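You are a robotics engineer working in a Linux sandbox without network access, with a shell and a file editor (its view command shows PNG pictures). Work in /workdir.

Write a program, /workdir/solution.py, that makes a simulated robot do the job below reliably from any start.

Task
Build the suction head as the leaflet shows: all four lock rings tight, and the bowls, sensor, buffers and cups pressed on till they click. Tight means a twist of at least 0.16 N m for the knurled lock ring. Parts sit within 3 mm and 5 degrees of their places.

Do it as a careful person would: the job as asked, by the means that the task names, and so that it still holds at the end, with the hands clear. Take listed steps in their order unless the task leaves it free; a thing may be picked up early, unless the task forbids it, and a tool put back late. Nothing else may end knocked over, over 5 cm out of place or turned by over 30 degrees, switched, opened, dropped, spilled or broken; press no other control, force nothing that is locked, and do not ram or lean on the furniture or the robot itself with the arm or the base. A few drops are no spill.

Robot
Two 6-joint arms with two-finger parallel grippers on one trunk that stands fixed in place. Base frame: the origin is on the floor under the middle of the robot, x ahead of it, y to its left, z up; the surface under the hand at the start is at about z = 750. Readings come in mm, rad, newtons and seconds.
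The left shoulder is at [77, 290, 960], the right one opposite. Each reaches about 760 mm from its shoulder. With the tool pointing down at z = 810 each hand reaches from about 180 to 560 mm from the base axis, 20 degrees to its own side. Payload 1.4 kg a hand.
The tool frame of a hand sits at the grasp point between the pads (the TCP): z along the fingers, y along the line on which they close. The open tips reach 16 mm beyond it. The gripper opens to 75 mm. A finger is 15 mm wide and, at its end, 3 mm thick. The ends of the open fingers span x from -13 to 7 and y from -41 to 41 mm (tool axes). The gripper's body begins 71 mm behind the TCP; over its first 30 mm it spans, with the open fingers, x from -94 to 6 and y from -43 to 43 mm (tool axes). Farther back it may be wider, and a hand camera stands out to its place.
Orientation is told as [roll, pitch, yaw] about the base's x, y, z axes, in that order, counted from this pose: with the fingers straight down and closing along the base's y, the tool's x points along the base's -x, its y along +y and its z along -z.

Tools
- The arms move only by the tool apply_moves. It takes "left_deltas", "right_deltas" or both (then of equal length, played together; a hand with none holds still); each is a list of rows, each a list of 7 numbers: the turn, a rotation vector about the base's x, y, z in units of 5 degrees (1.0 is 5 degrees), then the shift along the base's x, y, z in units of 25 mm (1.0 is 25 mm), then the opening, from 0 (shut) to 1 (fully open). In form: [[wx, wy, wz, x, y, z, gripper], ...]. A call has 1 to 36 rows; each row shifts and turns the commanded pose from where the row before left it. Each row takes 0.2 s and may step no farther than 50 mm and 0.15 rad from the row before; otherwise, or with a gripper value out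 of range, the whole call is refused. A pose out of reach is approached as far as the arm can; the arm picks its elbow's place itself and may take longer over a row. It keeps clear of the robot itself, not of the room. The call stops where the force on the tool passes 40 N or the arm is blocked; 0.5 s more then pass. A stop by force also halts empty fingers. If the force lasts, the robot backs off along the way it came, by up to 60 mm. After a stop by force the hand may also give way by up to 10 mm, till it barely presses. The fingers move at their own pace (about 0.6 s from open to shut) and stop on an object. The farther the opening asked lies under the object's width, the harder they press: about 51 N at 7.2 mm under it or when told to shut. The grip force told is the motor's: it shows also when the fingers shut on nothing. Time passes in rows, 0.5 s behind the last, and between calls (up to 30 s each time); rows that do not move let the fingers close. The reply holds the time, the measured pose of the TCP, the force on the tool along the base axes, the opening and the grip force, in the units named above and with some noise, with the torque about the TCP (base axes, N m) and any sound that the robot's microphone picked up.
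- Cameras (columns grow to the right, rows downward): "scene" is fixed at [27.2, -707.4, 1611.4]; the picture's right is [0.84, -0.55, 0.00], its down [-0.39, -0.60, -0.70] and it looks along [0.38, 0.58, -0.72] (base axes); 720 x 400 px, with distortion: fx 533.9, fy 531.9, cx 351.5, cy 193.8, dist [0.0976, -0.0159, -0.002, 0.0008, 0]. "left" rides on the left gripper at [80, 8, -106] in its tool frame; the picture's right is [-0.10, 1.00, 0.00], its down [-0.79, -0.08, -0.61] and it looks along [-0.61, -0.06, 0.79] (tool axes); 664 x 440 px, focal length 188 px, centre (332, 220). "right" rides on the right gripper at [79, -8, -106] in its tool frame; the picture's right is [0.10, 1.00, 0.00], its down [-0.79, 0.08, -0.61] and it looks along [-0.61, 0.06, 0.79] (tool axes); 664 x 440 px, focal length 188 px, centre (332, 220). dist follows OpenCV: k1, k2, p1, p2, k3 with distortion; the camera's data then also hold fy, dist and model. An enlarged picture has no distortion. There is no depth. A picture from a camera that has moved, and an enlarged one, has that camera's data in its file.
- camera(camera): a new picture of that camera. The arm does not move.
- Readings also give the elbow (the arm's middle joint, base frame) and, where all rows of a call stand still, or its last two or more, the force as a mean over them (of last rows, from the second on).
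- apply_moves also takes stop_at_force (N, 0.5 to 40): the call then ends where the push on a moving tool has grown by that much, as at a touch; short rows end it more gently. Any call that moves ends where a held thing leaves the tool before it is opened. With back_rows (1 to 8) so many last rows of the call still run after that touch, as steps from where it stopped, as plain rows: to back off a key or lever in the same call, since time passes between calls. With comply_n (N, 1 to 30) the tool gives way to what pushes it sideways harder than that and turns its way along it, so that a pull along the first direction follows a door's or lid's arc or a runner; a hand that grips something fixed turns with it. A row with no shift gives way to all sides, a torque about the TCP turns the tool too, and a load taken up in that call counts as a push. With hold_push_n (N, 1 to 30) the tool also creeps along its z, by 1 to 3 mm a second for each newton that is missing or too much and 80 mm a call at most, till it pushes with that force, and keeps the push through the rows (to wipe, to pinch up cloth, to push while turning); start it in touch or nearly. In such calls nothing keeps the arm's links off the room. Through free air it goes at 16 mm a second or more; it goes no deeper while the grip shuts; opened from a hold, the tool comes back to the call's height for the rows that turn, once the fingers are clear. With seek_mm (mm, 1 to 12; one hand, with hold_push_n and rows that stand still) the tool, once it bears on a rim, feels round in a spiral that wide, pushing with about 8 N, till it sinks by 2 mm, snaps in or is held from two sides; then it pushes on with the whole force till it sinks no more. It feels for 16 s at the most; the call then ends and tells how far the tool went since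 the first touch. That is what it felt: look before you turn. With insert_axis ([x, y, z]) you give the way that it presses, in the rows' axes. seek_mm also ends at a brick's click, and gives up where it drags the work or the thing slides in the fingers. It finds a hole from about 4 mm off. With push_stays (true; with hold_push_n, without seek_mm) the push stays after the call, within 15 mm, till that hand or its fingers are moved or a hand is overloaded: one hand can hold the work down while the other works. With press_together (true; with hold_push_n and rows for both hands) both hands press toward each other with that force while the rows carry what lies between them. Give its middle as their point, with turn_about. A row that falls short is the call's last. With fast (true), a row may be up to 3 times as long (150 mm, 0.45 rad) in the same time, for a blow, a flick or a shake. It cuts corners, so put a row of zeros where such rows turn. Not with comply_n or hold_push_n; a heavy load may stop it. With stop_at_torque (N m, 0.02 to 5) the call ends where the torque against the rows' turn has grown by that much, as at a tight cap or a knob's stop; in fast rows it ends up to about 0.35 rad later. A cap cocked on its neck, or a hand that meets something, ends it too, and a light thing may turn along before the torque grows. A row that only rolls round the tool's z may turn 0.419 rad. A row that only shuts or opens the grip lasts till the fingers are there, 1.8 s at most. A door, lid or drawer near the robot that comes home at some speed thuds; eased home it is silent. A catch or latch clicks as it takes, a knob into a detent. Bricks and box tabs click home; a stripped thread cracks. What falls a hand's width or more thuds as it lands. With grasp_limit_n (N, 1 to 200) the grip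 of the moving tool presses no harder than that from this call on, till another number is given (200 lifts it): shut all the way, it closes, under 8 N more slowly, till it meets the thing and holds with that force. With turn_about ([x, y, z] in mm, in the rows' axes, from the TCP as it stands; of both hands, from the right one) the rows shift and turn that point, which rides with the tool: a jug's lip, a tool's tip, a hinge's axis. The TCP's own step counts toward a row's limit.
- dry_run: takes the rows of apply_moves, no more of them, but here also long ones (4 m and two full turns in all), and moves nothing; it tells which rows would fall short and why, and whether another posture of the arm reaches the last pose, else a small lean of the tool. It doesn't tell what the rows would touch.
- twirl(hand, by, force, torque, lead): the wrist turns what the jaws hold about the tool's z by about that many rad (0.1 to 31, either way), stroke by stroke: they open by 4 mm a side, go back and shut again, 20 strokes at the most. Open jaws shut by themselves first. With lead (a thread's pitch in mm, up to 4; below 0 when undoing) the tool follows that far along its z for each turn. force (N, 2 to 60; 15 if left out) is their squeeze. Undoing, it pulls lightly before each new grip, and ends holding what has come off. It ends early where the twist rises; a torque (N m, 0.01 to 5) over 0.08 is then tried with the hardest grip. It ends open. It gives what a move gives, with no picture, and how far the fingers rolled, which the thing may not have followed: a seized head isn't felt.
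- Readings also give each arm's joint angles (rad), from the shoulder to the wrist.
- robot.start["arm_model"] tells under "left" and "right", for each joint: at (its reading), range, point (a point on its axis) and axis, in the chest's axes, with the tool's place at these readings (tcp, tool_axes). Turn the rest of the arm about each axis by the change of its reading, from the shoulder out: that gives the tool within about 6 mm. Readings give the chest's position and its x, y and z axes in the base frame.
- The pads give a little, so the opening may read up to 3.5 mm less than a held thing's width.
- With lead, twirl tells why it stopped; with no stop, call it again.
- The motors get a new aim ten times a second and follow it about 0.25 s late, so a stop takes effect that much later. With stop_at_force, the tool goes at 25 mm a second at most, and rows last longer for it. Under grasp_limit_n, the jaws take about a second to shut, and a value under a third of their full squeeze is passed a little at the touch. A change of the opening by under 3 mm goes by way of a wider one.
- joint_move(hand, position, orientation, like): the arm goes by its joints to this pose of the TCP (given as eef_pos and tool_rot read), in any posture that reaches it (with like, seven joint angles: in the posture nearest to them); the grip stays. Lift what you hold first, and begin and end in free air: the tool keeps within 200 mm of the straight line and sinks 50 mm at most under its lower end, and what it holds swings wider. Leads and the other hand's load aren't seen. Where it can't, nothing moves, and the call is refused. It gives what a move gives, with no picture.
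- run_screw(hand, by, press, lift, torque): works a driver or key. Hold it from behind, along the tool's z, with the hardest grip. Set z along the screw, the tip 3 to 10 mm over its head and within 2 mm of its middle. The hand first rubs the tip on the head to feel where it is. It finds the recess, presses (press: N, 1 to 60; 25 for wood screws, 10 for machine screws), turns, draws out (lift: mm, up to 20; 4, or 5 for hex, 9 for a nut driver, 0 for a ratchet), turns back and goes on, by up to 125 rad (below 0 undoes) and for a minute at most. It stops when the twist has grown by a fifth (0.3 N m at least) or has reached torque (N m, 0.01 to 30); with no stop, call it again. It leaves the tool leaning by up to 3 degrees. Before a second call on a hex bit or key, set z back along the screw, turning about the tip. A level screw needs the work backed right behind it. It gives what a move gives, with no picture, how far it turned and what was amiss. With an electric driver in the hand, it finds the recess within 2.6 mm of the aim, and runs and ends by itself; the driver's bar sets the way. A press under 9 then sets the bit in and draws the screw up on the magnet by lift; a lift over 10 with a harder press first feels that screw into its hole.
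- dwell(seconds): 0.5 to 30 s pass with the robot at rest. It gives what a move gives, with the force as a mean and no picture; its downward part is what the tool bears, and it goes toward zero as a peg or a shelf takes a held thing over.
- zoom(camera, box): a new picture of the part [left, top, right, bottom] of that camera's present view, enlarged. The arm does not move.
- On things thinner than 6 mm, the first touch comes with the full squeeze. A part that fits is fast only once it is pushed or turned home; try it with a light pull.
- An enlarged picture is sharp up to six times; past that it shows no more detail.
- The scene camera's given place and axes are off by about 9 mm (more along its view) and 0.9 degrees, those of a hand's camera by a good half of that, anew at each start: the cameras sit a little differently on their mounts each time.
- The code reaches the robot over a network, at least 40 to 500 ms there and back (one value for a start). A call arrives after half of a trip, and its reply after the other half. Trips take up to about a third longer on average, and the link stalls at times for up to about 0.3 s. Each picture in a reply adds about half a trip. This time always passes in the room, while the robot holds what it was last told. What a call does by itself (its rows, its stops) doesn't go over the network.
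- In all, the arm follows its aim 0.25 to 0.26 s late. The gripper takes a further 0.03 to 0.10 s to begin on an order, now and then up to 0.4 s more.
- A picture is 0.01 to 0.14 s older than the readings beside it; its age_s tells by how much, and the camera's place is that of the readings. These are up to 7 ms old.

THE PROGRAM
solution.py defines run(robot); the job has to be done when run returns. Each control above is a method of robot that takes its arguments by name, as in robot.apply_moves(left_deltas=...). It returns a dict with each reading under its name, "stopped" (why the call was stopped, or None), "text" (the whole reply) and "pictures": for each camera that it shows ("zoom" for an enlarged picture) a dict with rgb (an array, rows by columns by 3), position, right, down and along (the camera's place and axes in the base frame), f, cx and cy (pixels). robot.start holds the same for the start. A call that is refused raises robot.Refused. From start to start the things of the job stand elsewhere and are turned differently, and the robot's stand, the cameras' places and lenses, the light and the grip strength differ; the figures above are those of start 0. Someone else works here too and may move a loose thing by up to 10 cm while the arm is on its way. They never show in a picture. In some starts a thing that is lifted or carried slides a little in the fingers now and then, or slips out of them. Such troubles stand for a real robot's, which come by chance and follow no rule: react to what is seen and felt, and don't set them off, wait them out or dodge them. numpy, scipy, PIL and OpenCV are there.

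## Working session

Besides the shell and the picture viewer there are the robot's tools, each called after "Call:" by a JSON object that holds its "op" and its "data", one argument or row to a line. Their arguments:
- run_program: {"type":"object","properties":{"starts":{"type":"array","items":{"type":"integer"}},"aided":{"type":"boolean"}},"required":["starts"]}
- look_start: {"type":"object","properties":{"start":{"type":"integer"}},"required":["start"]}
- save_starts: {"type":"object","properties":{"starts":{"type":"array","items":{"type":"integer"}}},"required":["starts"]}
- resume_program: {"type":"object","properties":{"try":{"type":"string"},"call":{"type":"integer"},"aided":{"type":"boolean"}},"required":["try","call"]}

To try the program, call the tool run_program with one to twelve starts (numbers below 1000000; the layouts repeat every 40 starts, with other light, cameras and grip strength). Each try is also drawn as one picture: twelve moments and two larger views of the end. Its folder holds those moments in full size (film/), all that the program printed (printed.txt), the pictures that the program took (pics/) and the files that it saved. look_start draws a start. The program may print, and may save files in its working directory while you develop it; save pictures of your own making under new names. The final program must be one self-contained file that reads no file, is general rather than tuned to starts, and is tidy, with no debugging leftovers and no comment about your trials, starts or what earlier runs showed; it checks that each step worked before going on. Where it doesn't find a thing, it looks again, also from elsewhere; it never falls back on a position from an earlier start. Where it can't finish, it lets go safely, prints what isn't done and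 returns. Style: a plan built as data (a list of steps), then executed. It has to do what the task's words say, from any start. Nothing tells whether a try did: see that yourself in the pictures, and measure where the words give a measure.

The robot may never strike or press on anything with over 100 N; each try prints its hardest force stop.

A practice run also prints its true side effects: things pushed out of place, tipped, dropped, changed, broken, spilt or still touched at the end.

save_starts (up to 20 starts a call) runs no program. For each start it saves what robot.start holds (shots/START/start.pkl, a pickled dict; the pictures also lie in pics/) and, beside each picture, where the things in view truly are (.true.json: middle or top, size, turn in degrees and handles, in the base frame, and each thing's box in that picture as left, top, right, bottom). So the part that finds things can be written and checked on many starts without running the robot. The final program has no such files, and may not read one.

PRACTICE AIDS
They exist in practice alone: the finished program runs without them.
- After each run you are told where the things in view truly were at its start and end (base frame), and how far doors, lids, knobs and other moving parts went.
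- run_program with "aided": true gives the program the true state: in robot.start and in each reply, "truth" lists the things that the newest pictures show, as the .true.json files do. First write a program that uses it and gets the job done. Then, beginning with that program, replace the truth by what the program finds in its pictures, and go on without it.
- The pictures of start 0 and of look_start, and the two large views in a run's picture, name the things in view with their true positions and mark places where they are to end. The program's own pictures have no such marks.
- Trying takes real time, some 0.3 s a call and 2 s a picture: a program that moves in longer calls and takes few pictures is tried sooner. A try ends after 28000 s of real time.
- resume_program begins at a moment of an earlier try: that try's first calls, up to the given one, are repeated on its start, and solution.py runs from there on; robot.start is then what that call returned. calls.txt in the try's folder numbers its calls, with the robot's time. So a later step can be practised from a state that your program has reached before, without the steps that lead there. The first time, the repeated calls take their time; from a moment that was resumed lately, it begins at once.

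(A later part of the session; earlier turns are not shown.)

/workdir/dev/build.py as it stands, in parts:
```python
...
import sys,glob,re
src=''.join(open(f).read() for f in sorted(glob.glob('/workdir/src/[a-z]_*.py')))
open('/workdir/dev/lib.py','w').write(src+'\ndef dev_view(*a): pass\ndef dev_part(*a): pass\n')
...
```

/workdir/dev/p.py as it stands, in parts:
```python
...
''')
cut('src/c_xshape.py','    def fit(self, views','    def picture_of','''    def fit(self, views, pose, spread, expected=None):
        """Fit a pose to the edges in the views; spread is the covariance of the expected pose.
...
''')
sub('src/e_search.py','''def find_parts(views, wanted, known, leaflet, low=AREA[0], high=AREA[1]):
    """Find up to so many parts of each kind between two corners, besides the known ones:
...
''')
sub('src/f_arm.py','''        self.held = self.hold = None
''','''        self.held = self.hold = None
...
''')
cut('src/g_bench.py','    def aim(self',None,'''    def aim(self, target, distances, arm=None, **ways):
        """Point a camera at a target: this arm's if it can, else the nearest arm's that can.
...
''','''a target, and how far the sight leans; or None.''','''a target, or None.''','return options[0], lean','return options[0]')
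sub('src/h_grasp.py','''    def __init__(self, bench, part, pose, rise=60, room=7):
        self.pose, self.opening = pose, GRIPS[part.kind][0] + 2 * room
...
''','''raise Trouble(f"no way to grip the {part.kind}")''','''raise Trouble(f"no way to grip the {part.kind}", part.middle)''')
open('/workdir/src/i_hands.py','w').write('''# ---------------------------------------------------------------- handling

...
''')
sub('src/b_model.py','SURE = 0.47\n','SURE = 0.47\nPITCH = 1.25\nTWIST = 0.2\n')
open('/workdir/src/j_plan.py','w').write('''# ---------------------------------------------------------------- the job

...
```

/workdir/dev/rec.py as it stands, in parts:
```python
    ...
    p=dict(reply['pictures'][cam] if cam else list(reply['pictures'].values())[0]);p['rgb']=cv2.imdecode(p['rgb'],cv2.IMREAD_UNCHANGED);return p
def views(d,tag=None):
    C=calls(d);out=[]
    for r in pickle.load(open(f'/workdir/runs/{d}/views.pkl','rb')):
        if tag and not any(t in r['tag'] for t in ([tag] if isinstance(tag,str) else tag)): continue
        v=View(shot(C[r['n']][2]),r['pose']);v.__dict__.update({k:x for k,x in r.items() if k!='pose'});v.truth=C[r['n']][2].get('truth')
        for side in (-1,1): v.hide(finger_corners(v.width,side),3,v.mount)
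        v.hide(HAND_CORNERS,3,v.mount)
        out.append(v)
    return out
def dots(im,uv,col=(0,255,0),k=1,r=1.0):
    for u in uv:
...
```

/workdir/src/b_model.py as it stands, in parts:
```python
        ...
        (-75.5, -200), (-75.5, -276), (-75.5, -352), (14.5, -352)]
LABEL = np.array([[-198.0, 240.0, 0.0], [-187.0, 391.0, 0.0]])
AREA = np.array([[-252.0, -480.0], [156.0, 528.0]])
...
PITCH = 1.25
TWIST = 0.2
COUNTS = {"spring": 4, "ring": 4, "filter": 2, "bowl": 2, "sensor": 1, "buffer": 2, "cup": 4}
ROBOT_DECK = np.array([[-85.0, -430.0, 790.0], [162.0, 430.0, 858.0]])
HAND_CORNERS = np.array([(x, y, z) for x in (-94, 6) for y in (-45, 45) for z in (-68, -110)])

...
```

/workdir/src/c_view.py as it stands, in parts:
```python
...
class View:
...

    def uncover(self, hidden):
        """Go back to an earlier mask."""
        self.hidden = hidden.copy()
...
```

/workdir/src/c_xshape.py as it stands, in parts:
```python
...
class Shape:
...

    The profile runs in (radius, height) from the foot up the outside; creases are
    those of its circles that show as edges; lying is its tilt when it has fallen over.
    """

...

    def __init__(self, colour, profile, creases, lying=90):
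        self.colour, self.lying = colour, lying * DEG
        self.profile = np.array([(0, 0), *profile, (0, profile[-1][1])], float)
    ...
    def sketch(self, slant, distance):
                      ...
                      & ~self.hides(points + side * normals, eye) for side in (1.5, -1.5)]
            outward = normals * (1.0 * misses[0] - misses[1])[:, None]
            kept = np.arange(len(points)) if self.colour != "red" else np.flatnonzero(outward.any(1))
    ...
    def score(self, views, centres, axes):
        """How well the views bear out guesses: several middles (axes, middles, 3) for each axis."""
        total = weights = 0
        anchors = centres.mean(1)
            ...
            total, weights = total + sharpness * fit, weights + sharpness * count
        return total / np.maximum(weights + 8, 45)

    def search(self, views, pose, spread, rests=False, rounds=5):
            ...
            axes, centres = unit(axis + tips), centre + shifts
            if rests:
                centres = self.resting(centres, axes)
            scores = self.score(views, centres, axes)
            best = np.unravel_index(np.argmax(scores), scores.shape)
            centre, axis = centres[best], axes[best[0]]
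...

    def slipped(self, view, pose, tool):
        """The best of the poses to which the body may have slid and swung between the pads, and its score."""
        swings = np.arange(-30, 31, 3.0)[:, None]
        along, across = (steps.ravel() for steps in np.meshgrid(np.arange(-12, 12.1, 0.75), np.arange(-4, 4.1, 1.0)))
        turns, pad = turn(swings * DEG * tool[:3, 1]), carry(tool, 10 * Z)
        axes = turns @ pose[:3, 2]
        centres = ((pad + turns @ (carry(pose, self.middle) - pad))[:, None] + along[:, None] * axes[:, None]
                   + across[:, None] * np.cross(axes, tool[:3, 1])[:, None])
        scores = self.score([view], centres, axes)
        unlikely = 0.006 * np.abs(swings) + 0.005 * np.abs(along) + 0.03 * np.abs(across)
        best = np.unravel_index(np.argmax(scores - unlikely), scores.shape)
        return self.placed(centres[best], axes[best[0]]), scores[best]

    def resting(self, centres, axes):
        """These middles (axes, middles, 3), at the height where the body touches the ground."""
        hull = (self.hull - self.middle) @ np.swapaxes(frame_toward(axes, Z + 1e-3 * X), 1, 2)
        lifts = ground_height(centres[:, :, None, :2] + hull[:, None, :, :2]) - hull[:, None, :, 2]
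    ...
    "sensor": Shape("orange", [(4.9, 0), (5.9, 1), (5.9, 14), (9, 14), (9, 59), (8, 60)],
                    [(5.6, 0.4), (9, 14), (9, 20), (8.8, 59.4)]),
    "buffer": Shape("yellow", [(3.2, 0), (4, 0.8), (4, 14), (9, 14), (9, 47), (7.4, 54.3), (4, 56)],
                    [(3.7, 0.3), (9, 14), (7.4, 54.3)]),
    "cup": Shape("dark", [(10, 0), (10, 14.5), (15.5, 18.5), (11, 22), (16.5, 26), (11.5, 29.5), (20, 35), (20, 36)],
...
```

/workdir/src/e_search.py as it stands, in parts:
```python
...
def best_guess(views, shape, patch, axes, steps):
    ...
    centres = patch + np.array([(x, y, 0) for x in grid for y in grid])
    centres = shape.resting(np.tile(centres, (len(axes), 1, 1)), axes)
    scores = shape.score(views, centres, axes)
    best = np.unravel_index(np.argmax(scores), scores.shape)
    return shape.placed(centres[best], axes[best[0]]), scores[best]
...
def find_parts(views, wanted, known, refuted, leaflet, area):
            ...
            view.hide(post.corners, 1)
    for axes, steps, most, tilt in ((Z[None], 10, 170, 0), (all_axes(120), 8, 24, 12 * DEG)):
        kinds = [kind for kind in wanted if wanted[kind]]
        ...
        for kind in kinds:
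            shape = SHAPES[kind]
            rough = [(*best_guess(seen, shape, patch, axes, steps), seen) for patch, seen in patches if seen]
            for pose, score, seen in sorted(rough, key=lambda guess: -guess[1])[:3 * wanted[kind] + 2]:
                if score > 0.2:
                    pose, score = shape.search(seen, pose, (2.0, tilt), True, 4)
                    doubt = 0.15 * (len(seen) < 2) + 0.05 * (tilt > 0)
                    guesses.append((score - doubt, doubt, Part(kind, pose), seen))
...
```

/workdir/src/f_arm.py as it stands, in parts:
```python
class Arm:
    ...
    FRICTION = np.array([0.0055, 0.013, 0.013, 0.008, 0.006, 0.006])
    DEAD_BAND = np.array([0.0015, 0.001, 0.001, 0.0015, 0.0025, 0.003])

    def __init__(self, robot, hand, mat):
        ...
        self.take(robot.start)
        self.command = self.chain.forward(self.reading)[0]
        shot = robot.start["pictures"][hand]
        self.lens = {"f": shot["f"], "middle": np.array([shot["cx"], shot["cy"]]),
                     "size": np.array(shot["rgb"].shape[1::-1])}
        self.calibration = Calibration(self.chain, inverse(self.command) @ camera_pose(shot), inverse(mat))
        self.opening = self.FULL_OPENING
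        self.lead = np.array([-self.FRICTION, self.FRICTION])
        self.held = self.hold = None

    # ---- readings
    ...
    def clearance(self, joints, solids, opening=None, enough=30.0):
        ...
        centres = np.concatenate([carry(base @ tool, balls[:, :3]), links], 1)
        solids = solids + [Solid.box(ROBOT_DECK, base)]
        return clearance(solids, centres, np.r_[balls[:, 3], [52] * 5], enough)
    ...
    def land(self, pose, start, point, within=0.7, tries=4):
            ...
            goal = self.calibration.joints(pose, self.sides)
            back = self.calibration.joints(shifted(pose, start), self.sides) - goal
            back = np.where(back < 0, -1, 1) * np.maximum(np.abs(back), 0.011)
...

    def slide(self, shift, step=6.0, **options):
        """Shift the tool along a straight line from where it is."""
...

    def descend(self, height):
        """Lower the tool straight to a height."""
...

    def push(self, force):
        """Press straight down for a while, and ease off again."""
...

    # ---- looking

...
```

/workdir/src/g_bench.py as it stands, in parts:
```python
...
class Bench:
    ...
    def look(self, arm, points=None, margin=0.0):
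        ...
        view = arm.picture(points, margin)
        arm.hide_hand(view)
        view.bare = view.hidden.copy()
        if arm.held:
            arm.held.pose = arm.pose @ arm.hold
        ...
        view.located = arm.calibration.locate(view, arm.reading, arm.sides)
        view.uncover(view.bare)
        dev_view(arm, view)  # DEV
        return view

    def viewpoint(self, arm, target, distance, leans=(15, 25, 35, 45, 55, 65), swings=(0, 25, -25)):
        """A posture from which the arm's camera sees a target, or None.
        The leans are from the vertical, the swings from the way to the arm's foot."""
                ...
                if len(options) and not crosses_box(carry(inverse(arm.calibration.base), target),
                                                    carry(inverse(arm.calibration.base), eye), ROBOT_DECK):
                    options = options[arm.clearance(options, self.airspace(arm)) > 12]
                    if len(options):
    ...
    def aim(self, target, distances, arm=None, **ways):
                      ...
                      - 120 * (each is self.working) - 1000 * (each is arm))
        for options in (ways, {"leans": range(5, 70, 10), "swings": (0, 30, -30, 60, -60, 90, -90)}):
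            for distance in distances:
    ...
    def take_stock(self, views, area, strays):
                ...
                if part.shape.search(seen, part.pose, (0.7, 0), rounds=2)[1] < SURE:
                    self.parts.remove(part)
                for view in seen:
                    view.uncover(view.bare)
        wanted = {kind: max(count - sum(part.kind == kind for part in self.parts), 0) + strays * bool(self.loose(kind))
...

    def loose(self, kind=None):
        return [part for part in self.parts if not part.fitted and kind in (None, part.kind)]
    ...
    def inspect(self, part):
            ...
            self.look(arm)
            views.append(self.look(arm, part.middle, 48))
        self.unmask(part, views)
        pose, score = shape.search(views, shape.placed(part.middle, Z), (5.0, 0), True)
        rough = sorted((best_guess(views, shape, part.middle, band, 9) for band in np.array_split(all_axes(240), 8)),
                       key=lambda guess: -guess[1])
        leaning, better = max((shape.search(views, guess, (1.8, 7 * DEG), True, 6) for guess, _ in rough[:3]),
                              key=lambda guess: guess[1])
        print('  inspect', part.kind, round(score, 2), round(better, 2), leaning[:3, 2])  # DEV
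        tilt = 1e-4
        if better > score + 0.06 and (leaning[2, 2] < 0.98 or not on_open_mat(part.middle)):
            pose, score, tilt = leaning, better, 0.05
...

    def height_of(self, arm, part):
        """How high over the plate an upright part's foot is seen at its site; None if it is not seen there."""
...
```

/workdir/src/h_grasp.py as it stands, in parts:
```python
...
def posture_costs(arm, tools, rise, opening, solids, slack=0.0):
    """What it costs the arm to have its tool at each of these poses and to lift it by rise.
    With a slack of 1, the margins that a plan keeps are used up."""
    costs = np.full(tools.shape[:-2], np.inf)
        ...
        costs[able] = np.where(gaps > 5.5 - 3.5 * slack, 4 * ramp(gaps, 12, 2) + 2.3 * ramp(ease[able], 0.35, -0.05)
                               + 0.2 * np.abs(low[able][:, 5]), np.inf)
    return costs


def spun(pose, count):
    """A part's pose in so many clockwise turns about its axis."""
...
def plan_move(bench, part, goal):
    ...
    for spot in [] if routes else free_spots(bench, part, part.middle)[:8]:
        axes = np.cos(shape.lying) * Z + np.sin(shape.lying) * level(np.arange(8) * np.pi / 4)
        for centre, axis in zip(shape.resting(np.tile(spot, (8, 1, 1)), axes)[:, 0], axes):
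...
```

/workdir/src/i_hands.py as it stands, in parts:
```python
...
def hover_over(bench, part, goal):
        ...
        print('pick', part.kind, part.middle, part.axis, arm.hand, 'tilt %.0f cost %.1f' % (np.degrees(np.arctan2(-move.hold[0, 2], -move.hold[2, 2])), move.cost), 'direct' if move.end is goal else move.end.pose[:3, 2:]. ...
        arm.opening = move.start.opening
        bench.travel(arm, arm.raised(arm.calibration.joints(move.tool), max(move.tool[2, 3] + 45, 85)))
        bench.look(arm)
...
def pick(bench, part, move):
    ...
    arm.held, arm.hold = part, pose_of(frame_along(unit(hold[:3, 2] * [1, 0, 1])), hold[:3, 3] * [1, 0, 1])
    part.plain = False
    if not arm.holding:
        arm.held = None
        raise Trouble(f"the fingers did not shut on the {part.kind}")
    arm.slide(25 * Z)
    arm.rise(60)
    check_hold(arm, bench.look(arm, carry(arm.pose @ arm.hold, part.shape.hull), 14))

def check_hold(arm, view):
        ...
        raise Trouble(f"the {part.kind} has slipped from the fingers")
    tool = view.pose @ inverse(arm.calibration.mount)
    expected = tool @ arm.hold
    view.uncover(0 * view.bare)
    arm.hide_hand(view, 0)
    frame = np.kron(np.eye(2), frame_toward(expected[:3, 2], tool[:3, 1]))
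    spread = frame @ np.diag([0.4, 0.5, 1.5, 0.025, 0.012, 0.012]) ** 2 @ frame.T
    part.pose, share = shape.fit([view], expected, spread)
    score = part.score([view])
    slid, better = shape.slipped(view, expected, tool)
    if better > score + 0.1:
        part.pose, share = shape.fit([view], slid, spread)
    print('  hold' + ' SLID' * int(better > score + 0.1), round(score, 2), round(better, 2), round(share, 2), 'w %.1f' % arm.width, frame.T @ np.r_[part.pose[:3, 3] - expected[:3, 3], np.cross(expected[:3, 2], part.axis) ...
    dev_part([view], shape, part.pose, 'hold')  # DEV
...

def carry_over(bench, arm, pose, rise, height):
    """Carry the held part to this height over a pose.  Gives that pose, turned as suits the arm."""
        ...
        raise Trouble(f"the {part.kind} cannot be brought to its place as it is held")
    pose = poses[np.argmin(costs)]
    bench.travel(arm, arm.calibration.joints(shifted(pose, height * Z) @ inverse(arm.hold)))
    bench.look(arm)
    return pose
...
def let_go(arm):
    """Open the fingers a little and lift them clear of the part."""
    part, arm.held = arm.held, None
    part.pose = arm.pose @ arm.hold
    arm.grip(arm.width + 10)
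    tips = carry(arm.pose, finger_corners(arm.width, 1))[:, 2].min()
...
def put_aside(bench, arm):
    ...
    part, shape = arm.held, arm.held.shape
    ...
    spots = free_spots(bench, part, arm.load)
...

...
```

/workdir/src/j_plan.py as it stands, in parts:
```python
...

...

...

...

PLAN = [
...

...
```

View /workdir/tmp/a.png

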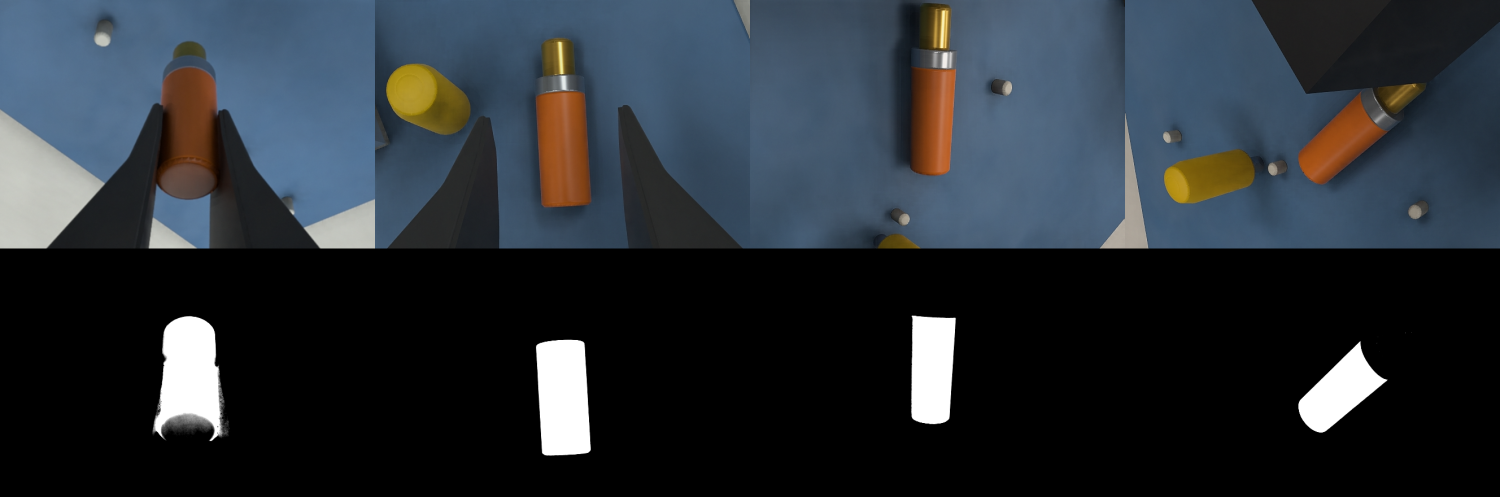

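```bash
cd /workdir/dev; cat ed.py; cp -r ../src ../src_018; cat > p1.py <<'EOF'
from ed import *
S='/workdir/src/'
sub(S+'b_model.py','LABEL = np.array([[-198.0, 240.0, 0.0], [-187.0, 391.0, 0.0]])','LABEL = np.array([[-202.0, 239.0, TABLE_Z], [-186.0, 392.0, 0.0]])',
 'TWIST = 0.2\n','TWIST = 0.2\nWRIST_FRICTION = 0.13\n',
 'HAND_CORNERS =','SHOULDERS = [(60.0, 300.0, 850.0), (60.0, -300.0, 850.0)]\nHAND_CORNERS =')
sub(S+'c_view.py','''    def uncover(self, hidden):''','''    def hide_box(self, box, frame):
        """Leave out all that lies in the direction of a box, which may reach behind the camera."""
        pixels = np.stack(np.meshgrid(*(np.arange(0, count, 4) + 1.5 for count in self.size)), -1)
        ends = carry(inverse(frame), self.eye + 1000 * self.rays(pixels))
        covered = crosses_box(ends, carry(inverse(frame), self.eye), box).astype(np.uint8)
        self.uncover(self.hidden | cv2.resize(covered, self.size, interpolation=cv2.INTER_NEAREST))

    def uncover(self, hidden):''','"""Go back to an earlier mask."""','"""Take another mask of what is hidden."""')
sub(S+'c_xshape.py','''    The profile runs in (radius, height) from the foot up the outside; creases are
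    those of its circles that show as edges; lying is its tilt when it has fallen over.
''','''    The profile runs in (radius, height) from the foot up the outside; creases are those of its
    circles that show as edges; lying is its tilt when it has fallen over; its colour begins at bare.
''','creases, lying=90):\n        self.colour, self.lying = colour, lying * DEG','creases, lying=90, bare=-1):\n        self.colour, self.lying, self.bare = colour, lying * DEG, bare',
'outward = normals * (1.0 * misses[0] - misses[1])[:, None]','outward = normals * ((1.0 * misses[0] - misses[1]) * (points[:, 2] > self.bare))[:, None]',
'''        return total / np.maximum(weights + 8, 45)
''','''            whole += sharpness * self.MARKS / 2
        return total / np.maximum(weights + 8, max(whole, 45))

    def lying_axes(self, count):
        return np.cos(self.lying) * Z + np.sin(self.lying) * level(np.arange(count) * 2 * np.pi / count)

    def resting_score(self, views, centres, axes):
        """The guesses set on the ground, and their scores, less a handicap where they need something to lean on."""
        centres = self.resting(centres, axes)
        off = np.abs(angle_between(axes, Z)[:, None] - [0, self.lying, np.pi]).min(1)
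        return centres, self.score(views, centres, axes) - 0.08 * ramp(off, 0.1, 0.4)[:, None]
''','total = weights = 0','total = weights = whole = 0',
'''            if rests:
                centres = self.resting(centres, axes)
            scores = self.score(views, centres, axes)
''','''            centres, scores = self.resting_score(views, centres, axes) if rests else (
                centres, self.score(views, centres, axes))
''','(9, 20), (8.8, 59.4)]),','(9, 20), (8.8, 59.4)], bare=21),','(9, 14), (7.4, 54.3)]),','(9, 14), (7.4, 54.3)], bare=13.9),')
cut(S+'c_xshape.py','    def slipped(','    def resting(','''    def slipped(self, view, pose, tool):
        """The pose to which the body has slid or swung between the pads, as far as the view clearly shows it."""
        swings = np.arange(-30, 31, 3.0)[:, None]
        down, aside = (steps.ravel() for steps in np.meshgrid(np.arange(-9, 16, 0.5), np.arange(-6, 6.1, 1.0)))
        turns, pad = turn(swings * DEG * tool[:3, 1]), carry(tool, 10 * Z)
        across = unit(np.cross(tool[:3, 1], Z))
        slides = down[:, None] * np.cross(tool[:3, 1], across) + aside[:, None] * across
        axes, centres = turns @ pose[:3, 2], (pad + turns @ (carry(pose, self.middle) - pad))[:, None] + slides
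        unlikely = (np.minimum(0.04 * np.abs(swings), 0.27) + np.minimum(0.08 * np.abs(aside), 0.25)
                    + 0.1 * (np.abs(down) > 1.5) + 0.004 * np.abs(down))
        scores = self.score([view], centres, axes) - unlikely
        best = np.unravel_index(np.argmax(scores), scores.shape)
        print('  slipped %.2f' % (scores + unlikely)[best], swings[best[0], 0], down[best[1]], aside[best[1]], 'SLID' * int(unlikely[best] > 0.1))  # DEV
        return self.placed(centres[best], axes[best[0]]) if unlikely[best] > 0.1 else pose

''')
sub(S+'e_search.py','''    centres = shape.resting(np.tile(centres, (len(axes), 1, 1)), axes)
    scores = shape.score(views, centres, axes)
''','''    centres, scores = shape.resting_score(views, np.tile(centres, (len(axes), 1, 1)), axes)
''','for axes, steps, most, tilt in ((Z[None], 10, 170, 0), (all_axes(120), 8, 24, 12 * DEG)):','for steps, most, tilt in ((10, 170, 0), (8, 24, 12 * DEG)):',
'''            shape = SHAPES[kind]
            rough''','''            shape = SHAPES[kind]
            axes = np.r_[all_axes(100), shape.lying_axes(30)] if tilt else Z[None]
            rough''',
'doubt = 0.15 * (len(seen) < 2) + 0.05 * (tilt > 0)','doubt = 0.15 * (len(seen) < 2) + 0.03 * (tilt > 0)')

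A=S+'f_arm.py'
sub(A,'''    DEAD_BAND =''','''    STIFFNESS = np.array([80, 80, 80, 10, 10, 10])  # N m per rad
    DEAD_BAND =''','        self.held = self.hold = None\n','        self.held = self.grasp = self.hold = None\n        self.intent, self.spoilt = None, []\n',
'solids = solids + [Solid.box(ROBOT_DECK, base)]','solids = solids + [Solid.box(ROBOT_DECK, base)] + [Solid.rod(foot, Z, 60, 200) for foot in carry(base, SHOULDERS)]',
'''                self.command = self.chain.forward(self.reading)[0]
                return self.reply
''','''                self.command = self.chain.forward(self.reading)[0]
                return self.reply
            if "out of reach" in self.reply["text"]:
                print('  SHORT', REC.n)  # DEV
                self.reset_command()
                if np.linalg.norm(last[:3, 3] - self.command[:3, 3]) > 12:
                    raise Trouble("the arm does not get there")
                return self.reply
''',
'back = self.calibration.joints(shifted(pose, start), self.sides) - goal','back = goal - self.calibration.joints(shifted(pose, -start), self.sides)')
cut(A,'    def slide(','    def descend(','''    def line(self, shift, step):
        """Postures that shift the tool straight from where it is, as far as the arm reaches."""
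        shifts = np.linspace(0, 1, int(np.linalg.norm(shift) / step) + 2)[1:, None] * shift
        path = self.calibration.rough_joints(shifted(self.calibration.rough_tool(self.reading), shifts))
        able = self.ease(path) > min(self.ease(self.reading), -0.1) - 0.03
        return path[able] if able[0] else self.reading[None]

    def slide(self, shift, step=6.0):
        self.follow(self.line(shift, step))

''')
cut(A,'    def push(','    # ---- looking','''    def push(self, start, depth, force):
        """Press straight down from a pose, by up to this depth, and ease off again.
        Each joint is led by as much as it gives under its share of the load, so that nothing is pushed aside."""
        ends = [self.calibration.joints(shifted(start, -way * Z)) for way in (0, depth)]
        tool, points, axes = self.chain.forward(ends[0])
        torques = np.cross(axes, carry(tool, self.hold[:3, 3]) - points) @ Z * -force / 1000
        ends[1] += torques * (1 / self.STIFFNESS + self.calibration.state[Calibration.SAG])
        before = self.pose  # DEV
        self.send([*np.linspace(*ends, 9), *[ends[1]] * 3])
        print('  pushed', force, self.load - PLATE_Z * Z, step_between(before, self.pose)[3:] * 57, self.snapped, self.reply[self.hand + '_force'], self.reply[self.hand + '_ft_torque'], self.reply['stopped'] or '')  # DEV
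        self.relax()
        print('  eased', self.load - PLATE_Z * Z, self.reply[self.hand + '_force'])  # DEV

    def relax(self):
        """Command the arm to where it is, so that it presses on nothing."""
        self.send(np.linspace(self.chain.solve(self.command), self.reading, 3)[1:])

    def reset_command(self):
        """Make the robot's commanded pose the measured one, after a move that fell short."""
        self.command = self.chain.forward(self.reading)[0]
        angles = Rotation.from_matrix(self.command[:3, :3] @ TOOL_DOWN).as_euler("xyz")
        self.take(self.robot.joint_move(hand=self.hand, position=self.command[:3, 3].tolist(),
                                        orientation=angles.tolist(), like=list(self.reply[self.hand + "_joint angles"])))

''')
sub(A,'self.send(np.linspace(self.chain.solve(self.command), self.reading, 3)[1:])','self.send([self.reading, self.reading])')

B=S+'g_bench.py'
sub(B,'''        arm.hide_hand(view)
''','''        arm.hide_hand(view)
        view.hide_box(ROBOT_DECK + [[-4], [4]], arm.calibration.base)
''','swings=(0, 25, -25)):\n        """A posture from which the arm\'s camera sees a target, or None.','swings=(0, 25, -25), room=28):\n        """A posture from which the arm\'s camera sees a target, with this room past the robot\'s deck, or None.',
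'carry(inverse(arm.calibration.base), eye), ROBOT_DECK):','carry(inverse(arm.calibration.base), eye),\n                                                    ROBOT_DECK + [[0, -room, 0], [room] * 3]):',
'"swings": (0, 30, -30, 60, -60, 90, -90)}):','"swings": np.arange(12) * 30, "room": 0}):',
'''            view.uncover(view.bare)
            depth''','''            view.uncover(view.bare)
            if Solid.box(LABEL).distance(part.middle[None])[0] < 50:
                view.hide(Solid.box(LABEL).corners, 1)
            depth''',
'views.append(self.look(arm, part.middle, 48))','views.append(self.look(arm, part.middle, 34 + 0.55 * shape.length))',
'''        rough = sorted((best_guess(views, shape, part.middle, band, 9) for band in np.array_split(all_axes(240), 8)),
                       key=lambda guess: -guess[1])
        leaning, better = max((shape.search(views, guess, (1.8, 7 * DEG), True, 6) for guess, _ in rough[:3]),
                              key=lambda guess: guess[1])
''','''        bands = [*np.array_split(all_axes(240), 8), *np.array_split(shape.lying_axes(48), 2)]
        rough = sorted((best_guess(views, shape, part.middle, band, 9) for band in bands), key=lambda guess: -guess[1])
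        leaning, better = max((shape.search(views, guess, (1.8, 7 * DEG), True, 6)
                               for guess, _ in rough[:3] + [(part.pose, 0)]), key=lambda guess: guess[1])
''','if better > score + 0.06 and (','if better > score + 0.04 and (')
cut(B,'    def height_of(',None,'''    def height_of(self, arm, part, highest):
        """How high over the plate an upright part's foot is seen at its site; None if it is not seen there."""
        view, shape = self.look(arm, part.hull, 22), part.shape
        self.unmask(part, [view])
        lifts = np.arange(-4, highest + PLATE_Z - part.pose[2, 3] + 4, 0.5)
        shifts = np.array([(x, y, z) for x in (-0.6, 0, 0.6) for y in (-0.6, 0, 0.6) for z in lifts])
        scores = shape.score([view], (part.middle + shifts)[None], Z[None])[0]
        best = np.argmax(scores - 0.04 * (np.abs(shifts[:, 2]) > 2))
        pose, share = shape.fit([view], shifted(part.pose, shifts[best]),
                                np.diag([0.3, 0.3, 5, 0.002, 0.002, 0.002]) ** 2, part.pose)
        print('  height', part.kind, round(scores[best], 2), round(share, 2), pose[:3, 3] - PLATE_Z * Z)  # DEV
        dev_part([view], shape, pose, 'height')  # DEV
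        return pose[2, 3] - PLATE_Z if scores[best] > SURE else None
''')

G=S+'h_grasp.py'
sub(G,'''                               + 0.2 * np.abs(low[able][:, 5]), np.inf)
''','''                               + 0.2 * np.abs(low[able][:, 5]), np.inf)
    for pose in arm.spoilt:
        costs += 3 * ((np.linalg.norm(tools[..., :3, 3] - pose[:3, 3], axis=-1) < 25)
                      & ((tools[..., :3, :3] * pose[:3, :3]).sum((-1, -2)) > 1 + 2 * np.cos(35 * DEG)))
''','With a slack of 1, the margins that a plan keeps are used up."""','With a slack of 1, the margins that a plan keeps are used up.  Poses that have failed cost more."""',
'axes = np.cos(shape.lying) * Z + np.sin(shape.lying) * level(np.arange(8) * np.pi / 4)','axes = shape.lying_axes(8)')

H=S+'i_hands.py'
sub(H,'        arm.opening = move.start.opening\n','        arm.opening, arm.intent = move.start.opening, move.tool\n',
'''    part.plain = False
    if not arm.holding:
        arm.held = None
        raise Trouble(f"the fingers did not shut on the {part.kind}")
    arm.slide(25 * Z)
    arm.rise(60)
''','''    arm.grasp, part.plain = arm.hold, False
    if not arm.holding:
        arm.held = None
        bench.forget(part)
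        raise Trouble(f"the fingers did not shut on the {part.kind}", part.middle)
    arm.slide(25 * Z)
    arm.rise(PLATE_Z + STEM_HEIGHT + 6 if ground_height(part.middle) == PLATE_Z else 60)
''',
'    pose = poses[np.argmin(costs)]\n','    pose = poses[np.argmin(costs)]\n    arm.intent = pose @ inverse(arm.hold)\n',
'''    part, arm.held = arm.held, None
    part.pose = arm.pose @ arm.hold
''','''    arm.relax()
    part, arm.held = arm.held, None
    part.pose = arm.pose @ arm.hold
''','np.r_[[Z], np.cos(shape.lying) * Z + np.sin(shape.lying) * level(np.arange(8) * np.pi / 4), [-Z]]','np.r_[[Z], shape.lying_axes(8), [-Z]]')
cut(H,'    tool = view.pose @ inverse(arm.calibration.mount)','def carry_over(','''    tool = view.pose @ inverse(arm.calibration.mount)
    view.uncover(0 * view.bare)
    arm.hide_hand(view, 0)
    expected = shape.slipped(view, tool @ arm.grasp, tool)
    frame = np.kron(np.eye(2), frame_toward(expected[:3, 2], tool[:3, 1]))
    part.pose, share = shape.fit([view], expected, frame @ np.diag([0.4, 0.5, 1.5, 0.015, 0.012, 0.012]) ** 2 @ frame.T)
    print('  hold', round(part.score([view]), 2), round(share, 2), 'w %.1f' % arm.width, frame.T @ np.r_[part.pose[:3, 3] - expected[:3, 3], np.cross(expected[:3, 2], part.axis) * 57])  # DEV
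    dev_part([view], shape, part.pose, 'hold')  # DEV
    arm.grasp, arm.hold = inverse(tool) @ expected, inverse(tool) @ part.pose


''')
cut(H,'def stroke(',None,'''def grip_ring(arm, tools):
    """Shut the fingers on a ring.  Gives the postures that turn it along the tool poses."""
    arm.grip(0)
    if abs(arm.width - GRIPS["ring"][0] + 1.5) > 3:
        raise Trouble("the fingers did not shut on the ring")
    return [arm.calibration.joints(tool) for tool in shifted(tools, -2 * Z)]


def stroke(arm, tools, brisk):
    """Grip a ring, turn it along the tool poses, let it go and turn back.
    Gives how far the hand turned and whether the twist stopped it."""
    path = grip_ring(arm, tools)
    stopped = arm.follow(path[:0:-3 if brisk else -1][::-1], stop_at_torque=TWIST, fast=brisk)
    reached = np.argmax(np.einsum("nij,ij->n", tools[:, :3, :3], arm.pose[:3, :3]))
    print('  stroke', brisk, reached * 7.5, 'w', arm.width, carry(arm.pose, PADS[0]) - carry(tools[reached], PADS[0]), arm.reply[arm.hand + '_force'], arm.reply[arm.hand + '_ft_torque'], arm.reply['t'], 'STOP' if stopped else '')  # DEV
    arm.grip(36)
    arm.follow([arm.calibration.joints(tool) for tool in [*tools[:max(reached, 1):3][::-1], tools[0]]], fast=True)
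    return reached * 2 * np.pi / 48, bool(stopped)


def cinch(arm, tools):
    """Twist a ring on in small steps, and let go while it bears the twist.  Tells if that made it tight."""
    path = grip_ring(arm, tools[:5])
    for joints in np.linspace(path[0], path[-1], 11)[1:]:
        arm.follow([joints] * 3)
        twist = arm.reply[arm.hand + "_ft_torque"][2] - WRIST_FRICTION
        print('  cinch %.2f' % twist, arm.reply[arm.hand + '_force'])  # DEV
        if twist > TWIST:
            break
    arm.grip(36)
    arm.follow([arm.calibration.joints(tools[0])])
    return twist > TWIST
''')
sub(B,'''    def loose(self''','''    def forget(self, part):
        """Drop a part that is not where it was thought to be."""
        self.parts.remove(part)
        self.refuted.append(part)

    def part_at(self, kind, site):
        """The part of this kind that stands at a site, or None."""
        return next((part for part in self.parts if part.kind == kind and part.axis[2] > 0.95
                     and np.hypot(*(part.pose[:2, 3] - site)) < 6), None)

    def loose(self''','''            self.parts.remove(part)
            self.refuted.append(part)
            raise''','''            self.forget(part)
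            raise''')

P=S+'j_plan.py'
sub(P,'return min(parts, key=cost), goal','return bench.part_at(step.kind, step.site) or min(parts, key=cost), goal')
cut(P,'def leave(','PLAN = [','''def leave(arm, step):
    """Let the part go at its site, and lift the fingers over it."""
    part = arm.held
    part.fitted = True
    let_go(arm)
    part.pose = pose_of(place=step.foot(step.seat))
    arm.slide((PLATE_Z + max(step.clear + 8, step.seat + part.shape.length + 14)
               - carry(arm.pose, finger_corners(arm.width, 1))[:, 2].min()) * Z, 12.0)


def seen_height(bench, step, part, within):
    """How high a part is seen at its site, or None.  Unless that is at its seat, it is looked at from other sides."""
    heights = [bench.height_of(bench.working, part, step.lip)]
    for swing in (40, -40):
        if heights[-1] is None or abs(heights[-1] - step.seat) > within:
            arm = bench.aim(part.middle, (160, 220, 300), leans=(45, 35, 55), swings=swing * np.array([1, 1.6, 0.4]))
            if arm:
                bench.look(arm)
                heights.append(bench.height_of(arm, part, step.lip))
    return next((height for height in heights[::-1] if height is not None), None)


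def check_seat(bench, step):
    """See that a part sits at its site; if it does not, it counts as loose again."""
    part = bench.part_at(step.kind, step.site)
    height = seen_height(bench, step, part, 2.5)
    if height is None:
        bench.parts.remove(part)
        raise Trouble(f"the {part.kind} is not at its place", part.middle)
    if abs(height - step.seat) > 2.5:
        part.pose, part.fitted, part.plain = pose_of(place=step.foot(height)), False, True
        raise Trouble(f"the {part.kind} does not sit in its place")


def is_set(bench, step):
    part = bench.part_at(step.kind, step.site)
    return part is not None and part.fitted


def slip_on(bench, step):
    """Set a part over its post."""
    if not is_set(bench, step):
        arm = fetch(bench, step)
        enter(bench, arm, step, max(step.seat + 5, step.lip - 24))
        leave(arm, step)
    check_seat(bench, step)


def press_on(bench, step):
    """Set a part in its place and press it till it clicks."""
    if not is_set(bench, step):
        arm = fetch(bench, step)
        enter(bench, arm, step, step.lip - 3)
        for force in (10, 17, 24):
            if not arm.snapped:
                upright = pose_of(place=[*step.site, arm.load[2]])
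                arm.push(moved_with(arm.pose, arm.pose @ arm.hold, upright),
                         max(arm.load[2] - PLATE_Z - step.seat, 0), force)
        if not arm.snapped:
            raise Trouble(f"the {step.kind} does not click")
        leave(arm, step)
    check_seat(bench, step)


def tighten(bench, step):
    """Screw a ring down in strokes, till it bears the twist that makes it tight."""
    ring = bench.part_at(step.kind, step.site)
    arm, tools = sweep_around(bench, ring)
    print('sweep', arm.hand, len(tools) * 7.5, np.degrees(np.arccos(min(1, -tools[0, 2, 2]))))  # DEV
    arm.opening, top, tight = 36, ring.pose[2, 3], False
    bench.travel(arm, arm.raised(arm.calibration.joints(tools[0]), tools[0, 2, 3] + 35))
    bench.look(arm)
    arm.land(shifted(tools[0], 16 * Z), 9 * Z, PADS[0], 1.2)
    arm.descend(tools[0][2, 3])
    for _ in range(int(9 * 48 / (len(tools) - 1))):
        left, sunk = ring.pose[2, 3] - PLATE_Z - step.seat, shifted(tools, (ring.pose[2, 3] - top) * Z)
        turned, stopped = stroke(arm, sunk, left > PITCH * (0.6 + len(tools) / 48))
        ring.pose = shifted(ring.pose, -min(PITCH * turned / (2 * np.pi), left) * Z)
        tight = stopped and cinch(arm, sunk)
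        if tight:
            break
    arm.slide(24 * Z)
    ring.pose = pose_of(place=step.foot(step.seat))
    height = seen_height(bench, step, ring, 1.5)
    if height is not None and height > step.seat + 1.5:
        ring.pose, tight = pose_of(place=step.foot(height)), False
    if not tight:
        raise Trouble("the ring is not tight")


''')
sub(P,'''            step.action(bench, step)
            return True
''','''            step.action(bench, step)
            for arm in bench.arms:
                arm.intent, arm.spoilt = None, []
            return True
''','''            trouble = mishap
''','''            trouble, arm = mishap, bench.working
            arm.intent, arm.spoilt = None, arm.spoilt + [arm.intent] * (arm.intent is not None)
            DEV['troubles'] = DEV.get('troubles', 0) + 1  # DEV
            if DEV['troubles'] > LIMIT: return False  # DEV
''')
EOF
python p1.py && python build.py full.py && python -c "import lib"
```

```text
def sub(path, *pairs):
    path='/workdir/'+path; s=open(path).read()
    for a,b in zip(pairs[::2],pairs[1::2]):
        assert s.count(a)==1,(path,a,s.count(a))
        s=s.replace(a,b)
    open(path,'w').write(s)
def cut(path, start, end, new=''):
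    path='/workdir/'+path; s=open(path).read(); assert s.count(start)==1,(start,s.count(start))
    i=s.index(start); j=s.index(end,i) if end else len(s)
    open(path,'w').write(s[:i]+new+s[j:])Traceback (most recent call last):
  File "/workdir/dev/p1.py", line 3, in <module>
    sub(S+'b_model.py','LABEL = np.array([[-198.0, 240.0, 0.0], [-187.0, 391.0, 0.0]])','LABEL = np.array([[-202.0, 239.0, TABLE_Z], [-186.0, 392.0, 0.0]])',
    ~~~^^^^^^^^^^^^^^^^^^^^^^^^^^^^^^^^^^^^^^^^^^^^^^^^^^^^^^^^^^^^^^^^^^^^^^^^^^^^^^^^^^^^^^^^^^^^^^^^^^^^^^^^^^^^^^^^^^^^^^^^^^^^^^^^^^^^^^^^^^^^^^^^^^^^^^
     'TWIST = 0.2\n','TWIST = 0.2\nWRIST_FRICTION = 0.13\n',
     ^^^^^^^^^^^^^^^^^^^^^^^^^^^^^^^^^^^^^^^^^^^^^^^^^^^^^^^
     'HAND_CORNERS =','SHOULDERS = [(60.0, 300.0, 850.0), (60.0, -300.0, 850.0)]\nHAND_CORNERS =')
     ^^^^^^^^^^^^^^^^^^^^^^^^^^^^^^^^^^^^^^^^^^^^^^^^^^^^^^^^^^^^^^^^^^^^^^^^^^^^^^^^^^^^^^^^^^^^^
  File "/workdir/dev/ed.py", line 2, in sub
    path='/workdir/'+path; s=open(path).read()
                             ~~~~^^^^^^
FileNotFoundError: [Errno 2] No such file or directory: '/workdir//workdir/src/b_model.py'
```

```bash
cd /workdir/dev; sed -i "s#^S='/workdir/src/'#S='src/'#" p1.py; python p1.py && cat > full.py <<'EOF'

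RESUME = None
SKIP = ()
LIMIT = 8
def main(robot):
    if RESUME:
        bench, first = restore(*RESUME)
        for arm in bench.arms: arm.take(robot.start) if arm.hand + '_eef_pos' in robot.start else 0
    else:
        bench, first = Bench(robot), 0; bench.survey()
    end = 'done'
    for k in range(first, len(PLAN)):
        if k in SKIP: continue
        checkpoint((bench, k), str(k)); print('STEP', k, PLAN[k], 't', bench.working.reply['t'])
        if not carry_out(robot, bench, PLAN[k]):
            end = 'FAILED at %d %s' % (k, PLAN[k]); break
    finish(robot, bench)
    import resource
    return end + ', troubles %d, not in %d, slid %d, MB %d' % (*(open('dev.txt').read().count(w) for w in ('TROUBLE', 'NOT IN', 'SLID')), resource.getrusage(0).ru_maxrss / 1000)
EOF
python build.py full.py && python -c "import lib" && cat holdt.py findt.py
```

```text
"""holdt.py run...: the in-hand search from displaced guesses"""
from rec import *
import sys
g=np.random.default_rng(1)
for d in sys.argv[1:]:
    V={v.n:v for v in views(d)};f=open(f'/workdir/runs/{d}/fits.pkl','rb');ref=None
    while True:
        try: tag,kind,ns,P=pickle.load(f)
        except EOFError: break
        if tag!='hold': last=(tag,P); ref=None; continue
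        v=V[ns[0]];S=SHAPES[kind];tool=v.pose@inverse(v.mount)
        if ref is None:
            h=inverse(V[max(n for n in V if n<v.n)].tool)@last[1];ref=pose_of(frame_along(unit(h[:3,2]*[1,0,1])),h[:3,3]*[1,0,1])
        v.uncover(0*v.hidden)
        for side in (-1,1): v.hide(np.maximum(finger_corners(v.width,side),[0,-100,-100]),3,v.mount)
        P=tool@ref;o=[]
        for dx,dz,t in ((0,0,0),(0,4,0),(0,-4,0),(3,0,0),(0,0,12),(0,0,-12)):
            c=carry(ref,S.middle)+dx*np.cross(Y,ref[:3,2])+dz*ref[:3,2];E=tool@S.placed(c,turn(t*DEG*Y)@ref[:3,2])
            s0=Part(kind,E).score([v]);Q,s1=S.slipped(v,E,tool);q=inverse(tool)@Q
            o.append('%.2f>%.2f (%4.1f %4.1f %3.0f)'%(s0,s1,*(carry(q,S.middle)-carry(ref,S.middle))[::2],np.cross(ref[:3,2],q[:3,2])[1]*57))
        print(v.n,kind[:4],' '.join(o))
from prof import *
import sys,json,time
M=pickle.load(open('/workdir/tmp/mats.pkl','rb'))
for d in sys.argv[1:]:
    V=views(d,'tile');t=time.time();L=leaflet_solid([v for v in views(d,'wide') if v.eye[2]>220][:8]);F=find_parts(V,COUNTS,[],L);s=int(d.split('start')[1])%40
    print(d,len(V),'found',len(F),{k:n-sum(p.kind==k for p in F) for k,n in COUNTS.items() if n-sum(p.kind==k for p in F)},'%.1f s'%(time.time()-t))
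    T=json.load(open(f'/workdir/shots/{s}/pics/000_scene.true.json'))['things']
    for t in T:
        p=carry(inverse(M[s]),t['centre']);c=[f for f in F if f.kind==NAMES[t['name']] and np.linalg.norm(f.middle-p)<25]
        if not c or t['tilt']>5: print('  ',t['name'],p,t['tilt'],'MISSED' if not c else np.degrees(np.arccos(c[0].pose[2,2])))
```

```bash
cd /workdir/dev; python - <<'EOF'
from ed import *
sub('dev/rec.py','''        v.hide(HAND_CORNERS,3,v.mount)
''','''        v.hide(HAND_CORNERS,3,v.mount)
        if base is not None: v.hide_box(ROBOT_DECK+[[-4],[4]],base)
        v.bare=v.hidden.copy()
''','''def views(d,tag=None):
    C=calls(d);out=[]
''','''def fitlog(d):
    f=open(f'/workdir/runs/{d}/fits.pkl','rb');out=[]
    while True:
        try: out.append(pickle.load(f))
        except EOFError: return out
def views(d,tag=None,only=None):
    C=calls(d);out=[]
    import os
    base=restore(d,'0').arms[0].calibration.base if os.path.exists(f'/workdir/runs/{d}/ck_0.pkl') else None
''','''        if tag and not''','''        if only is not None and r['n'] not in only: continue
        if tag and not''')
EOF
cat > holdt.py <<'EOF'
"""holdt.py run...: the in-hand search from displaced guesses"""
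from rec import *
import sys,io,contextlib
for d in sys.argv[1:]:
    F=fitlog(d);V={v.n:v for v in views(d,only={n for f in F if f[0] in('hold','confirm') for n in f[2]})};ref=None
    for tag,kind,ns,P in F:
        if tag!='hold': last=(ns[0],P); ref=None; k=0; continue
        v=V.pop(ns[0]);S=SHAPES[kind];tool=v.pose@inverse(v.mount);k+=1
        if k>2: continue
        if ref is None:
            h=inverse(V[last[0]].tool)@last[1];ref=pose_of(frame_along(unit(h[:3,2]*[1,0,1])),h[:3,3]*[1,0,1])
        v.uncover(0*v.hidden)
        for side in (-1,1): v.hide(np.maximum(finger_corners(v.width,side),[0,-100,-100]),3,v.mount)
        o=[]
        for dz,t in ((0,0),(3,0),(7,0),(0,12)):
            E=shifted(tool@S.placed(carry(ref,S.middle),turn(t*DEG*Y)@ref[:3,2]),dz*Z)
            with contextlib.redirect_stdout(io.StringIO()): Q=S.slipped(v,E,tool)
            q=inverse(tool)@Q;m=carry(Q,S.middle)-carry(tool@ref,S.middle)
            o.append('%.2f>%.2f (%4.1f %4.1f %3.0f)'%(Part(kind,E).score([v]),Part(kind,Q).score([v]),np.hypot(*m[:2]),m[2],np.cross(ref[:3,2],q[:3,2])[1]*57))
        print(v.n,kind[:4],'tilt %3.0f'%np.degrees(np.arccos(-ref[2,2])),' '.join(o))
EOF
python holdt.py 018_start3 018_start8 018_start7
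```

```text
Traceback (most recent call last):
  File "/workdir/dev/holdt.py", line 5, in <module>
    F=fitlog(d);V={v.n:v for v in views(d,only={n for f in F if f[0] in('hold','confirm') for n in f[2]})};ref=None
                                  ~~~~~^^^^^^^^^^^^^^^^^^^^^^^^^^^^^^^^^^^^^^^^^^^^^^^^^^^^^^^^^^^^^^^^^^
  File "/workdir/dev/rec.py", line 21, in views
    base=restore(d,'0').arms[0].calibration.base if os.path.exists(f'/workdir/runs/{d}/ck_0.pkl') else None
         ^^^^^^^^^^^^^^^^^^^
AttributeError: 'tuple' object has no attribute 'arms'
```

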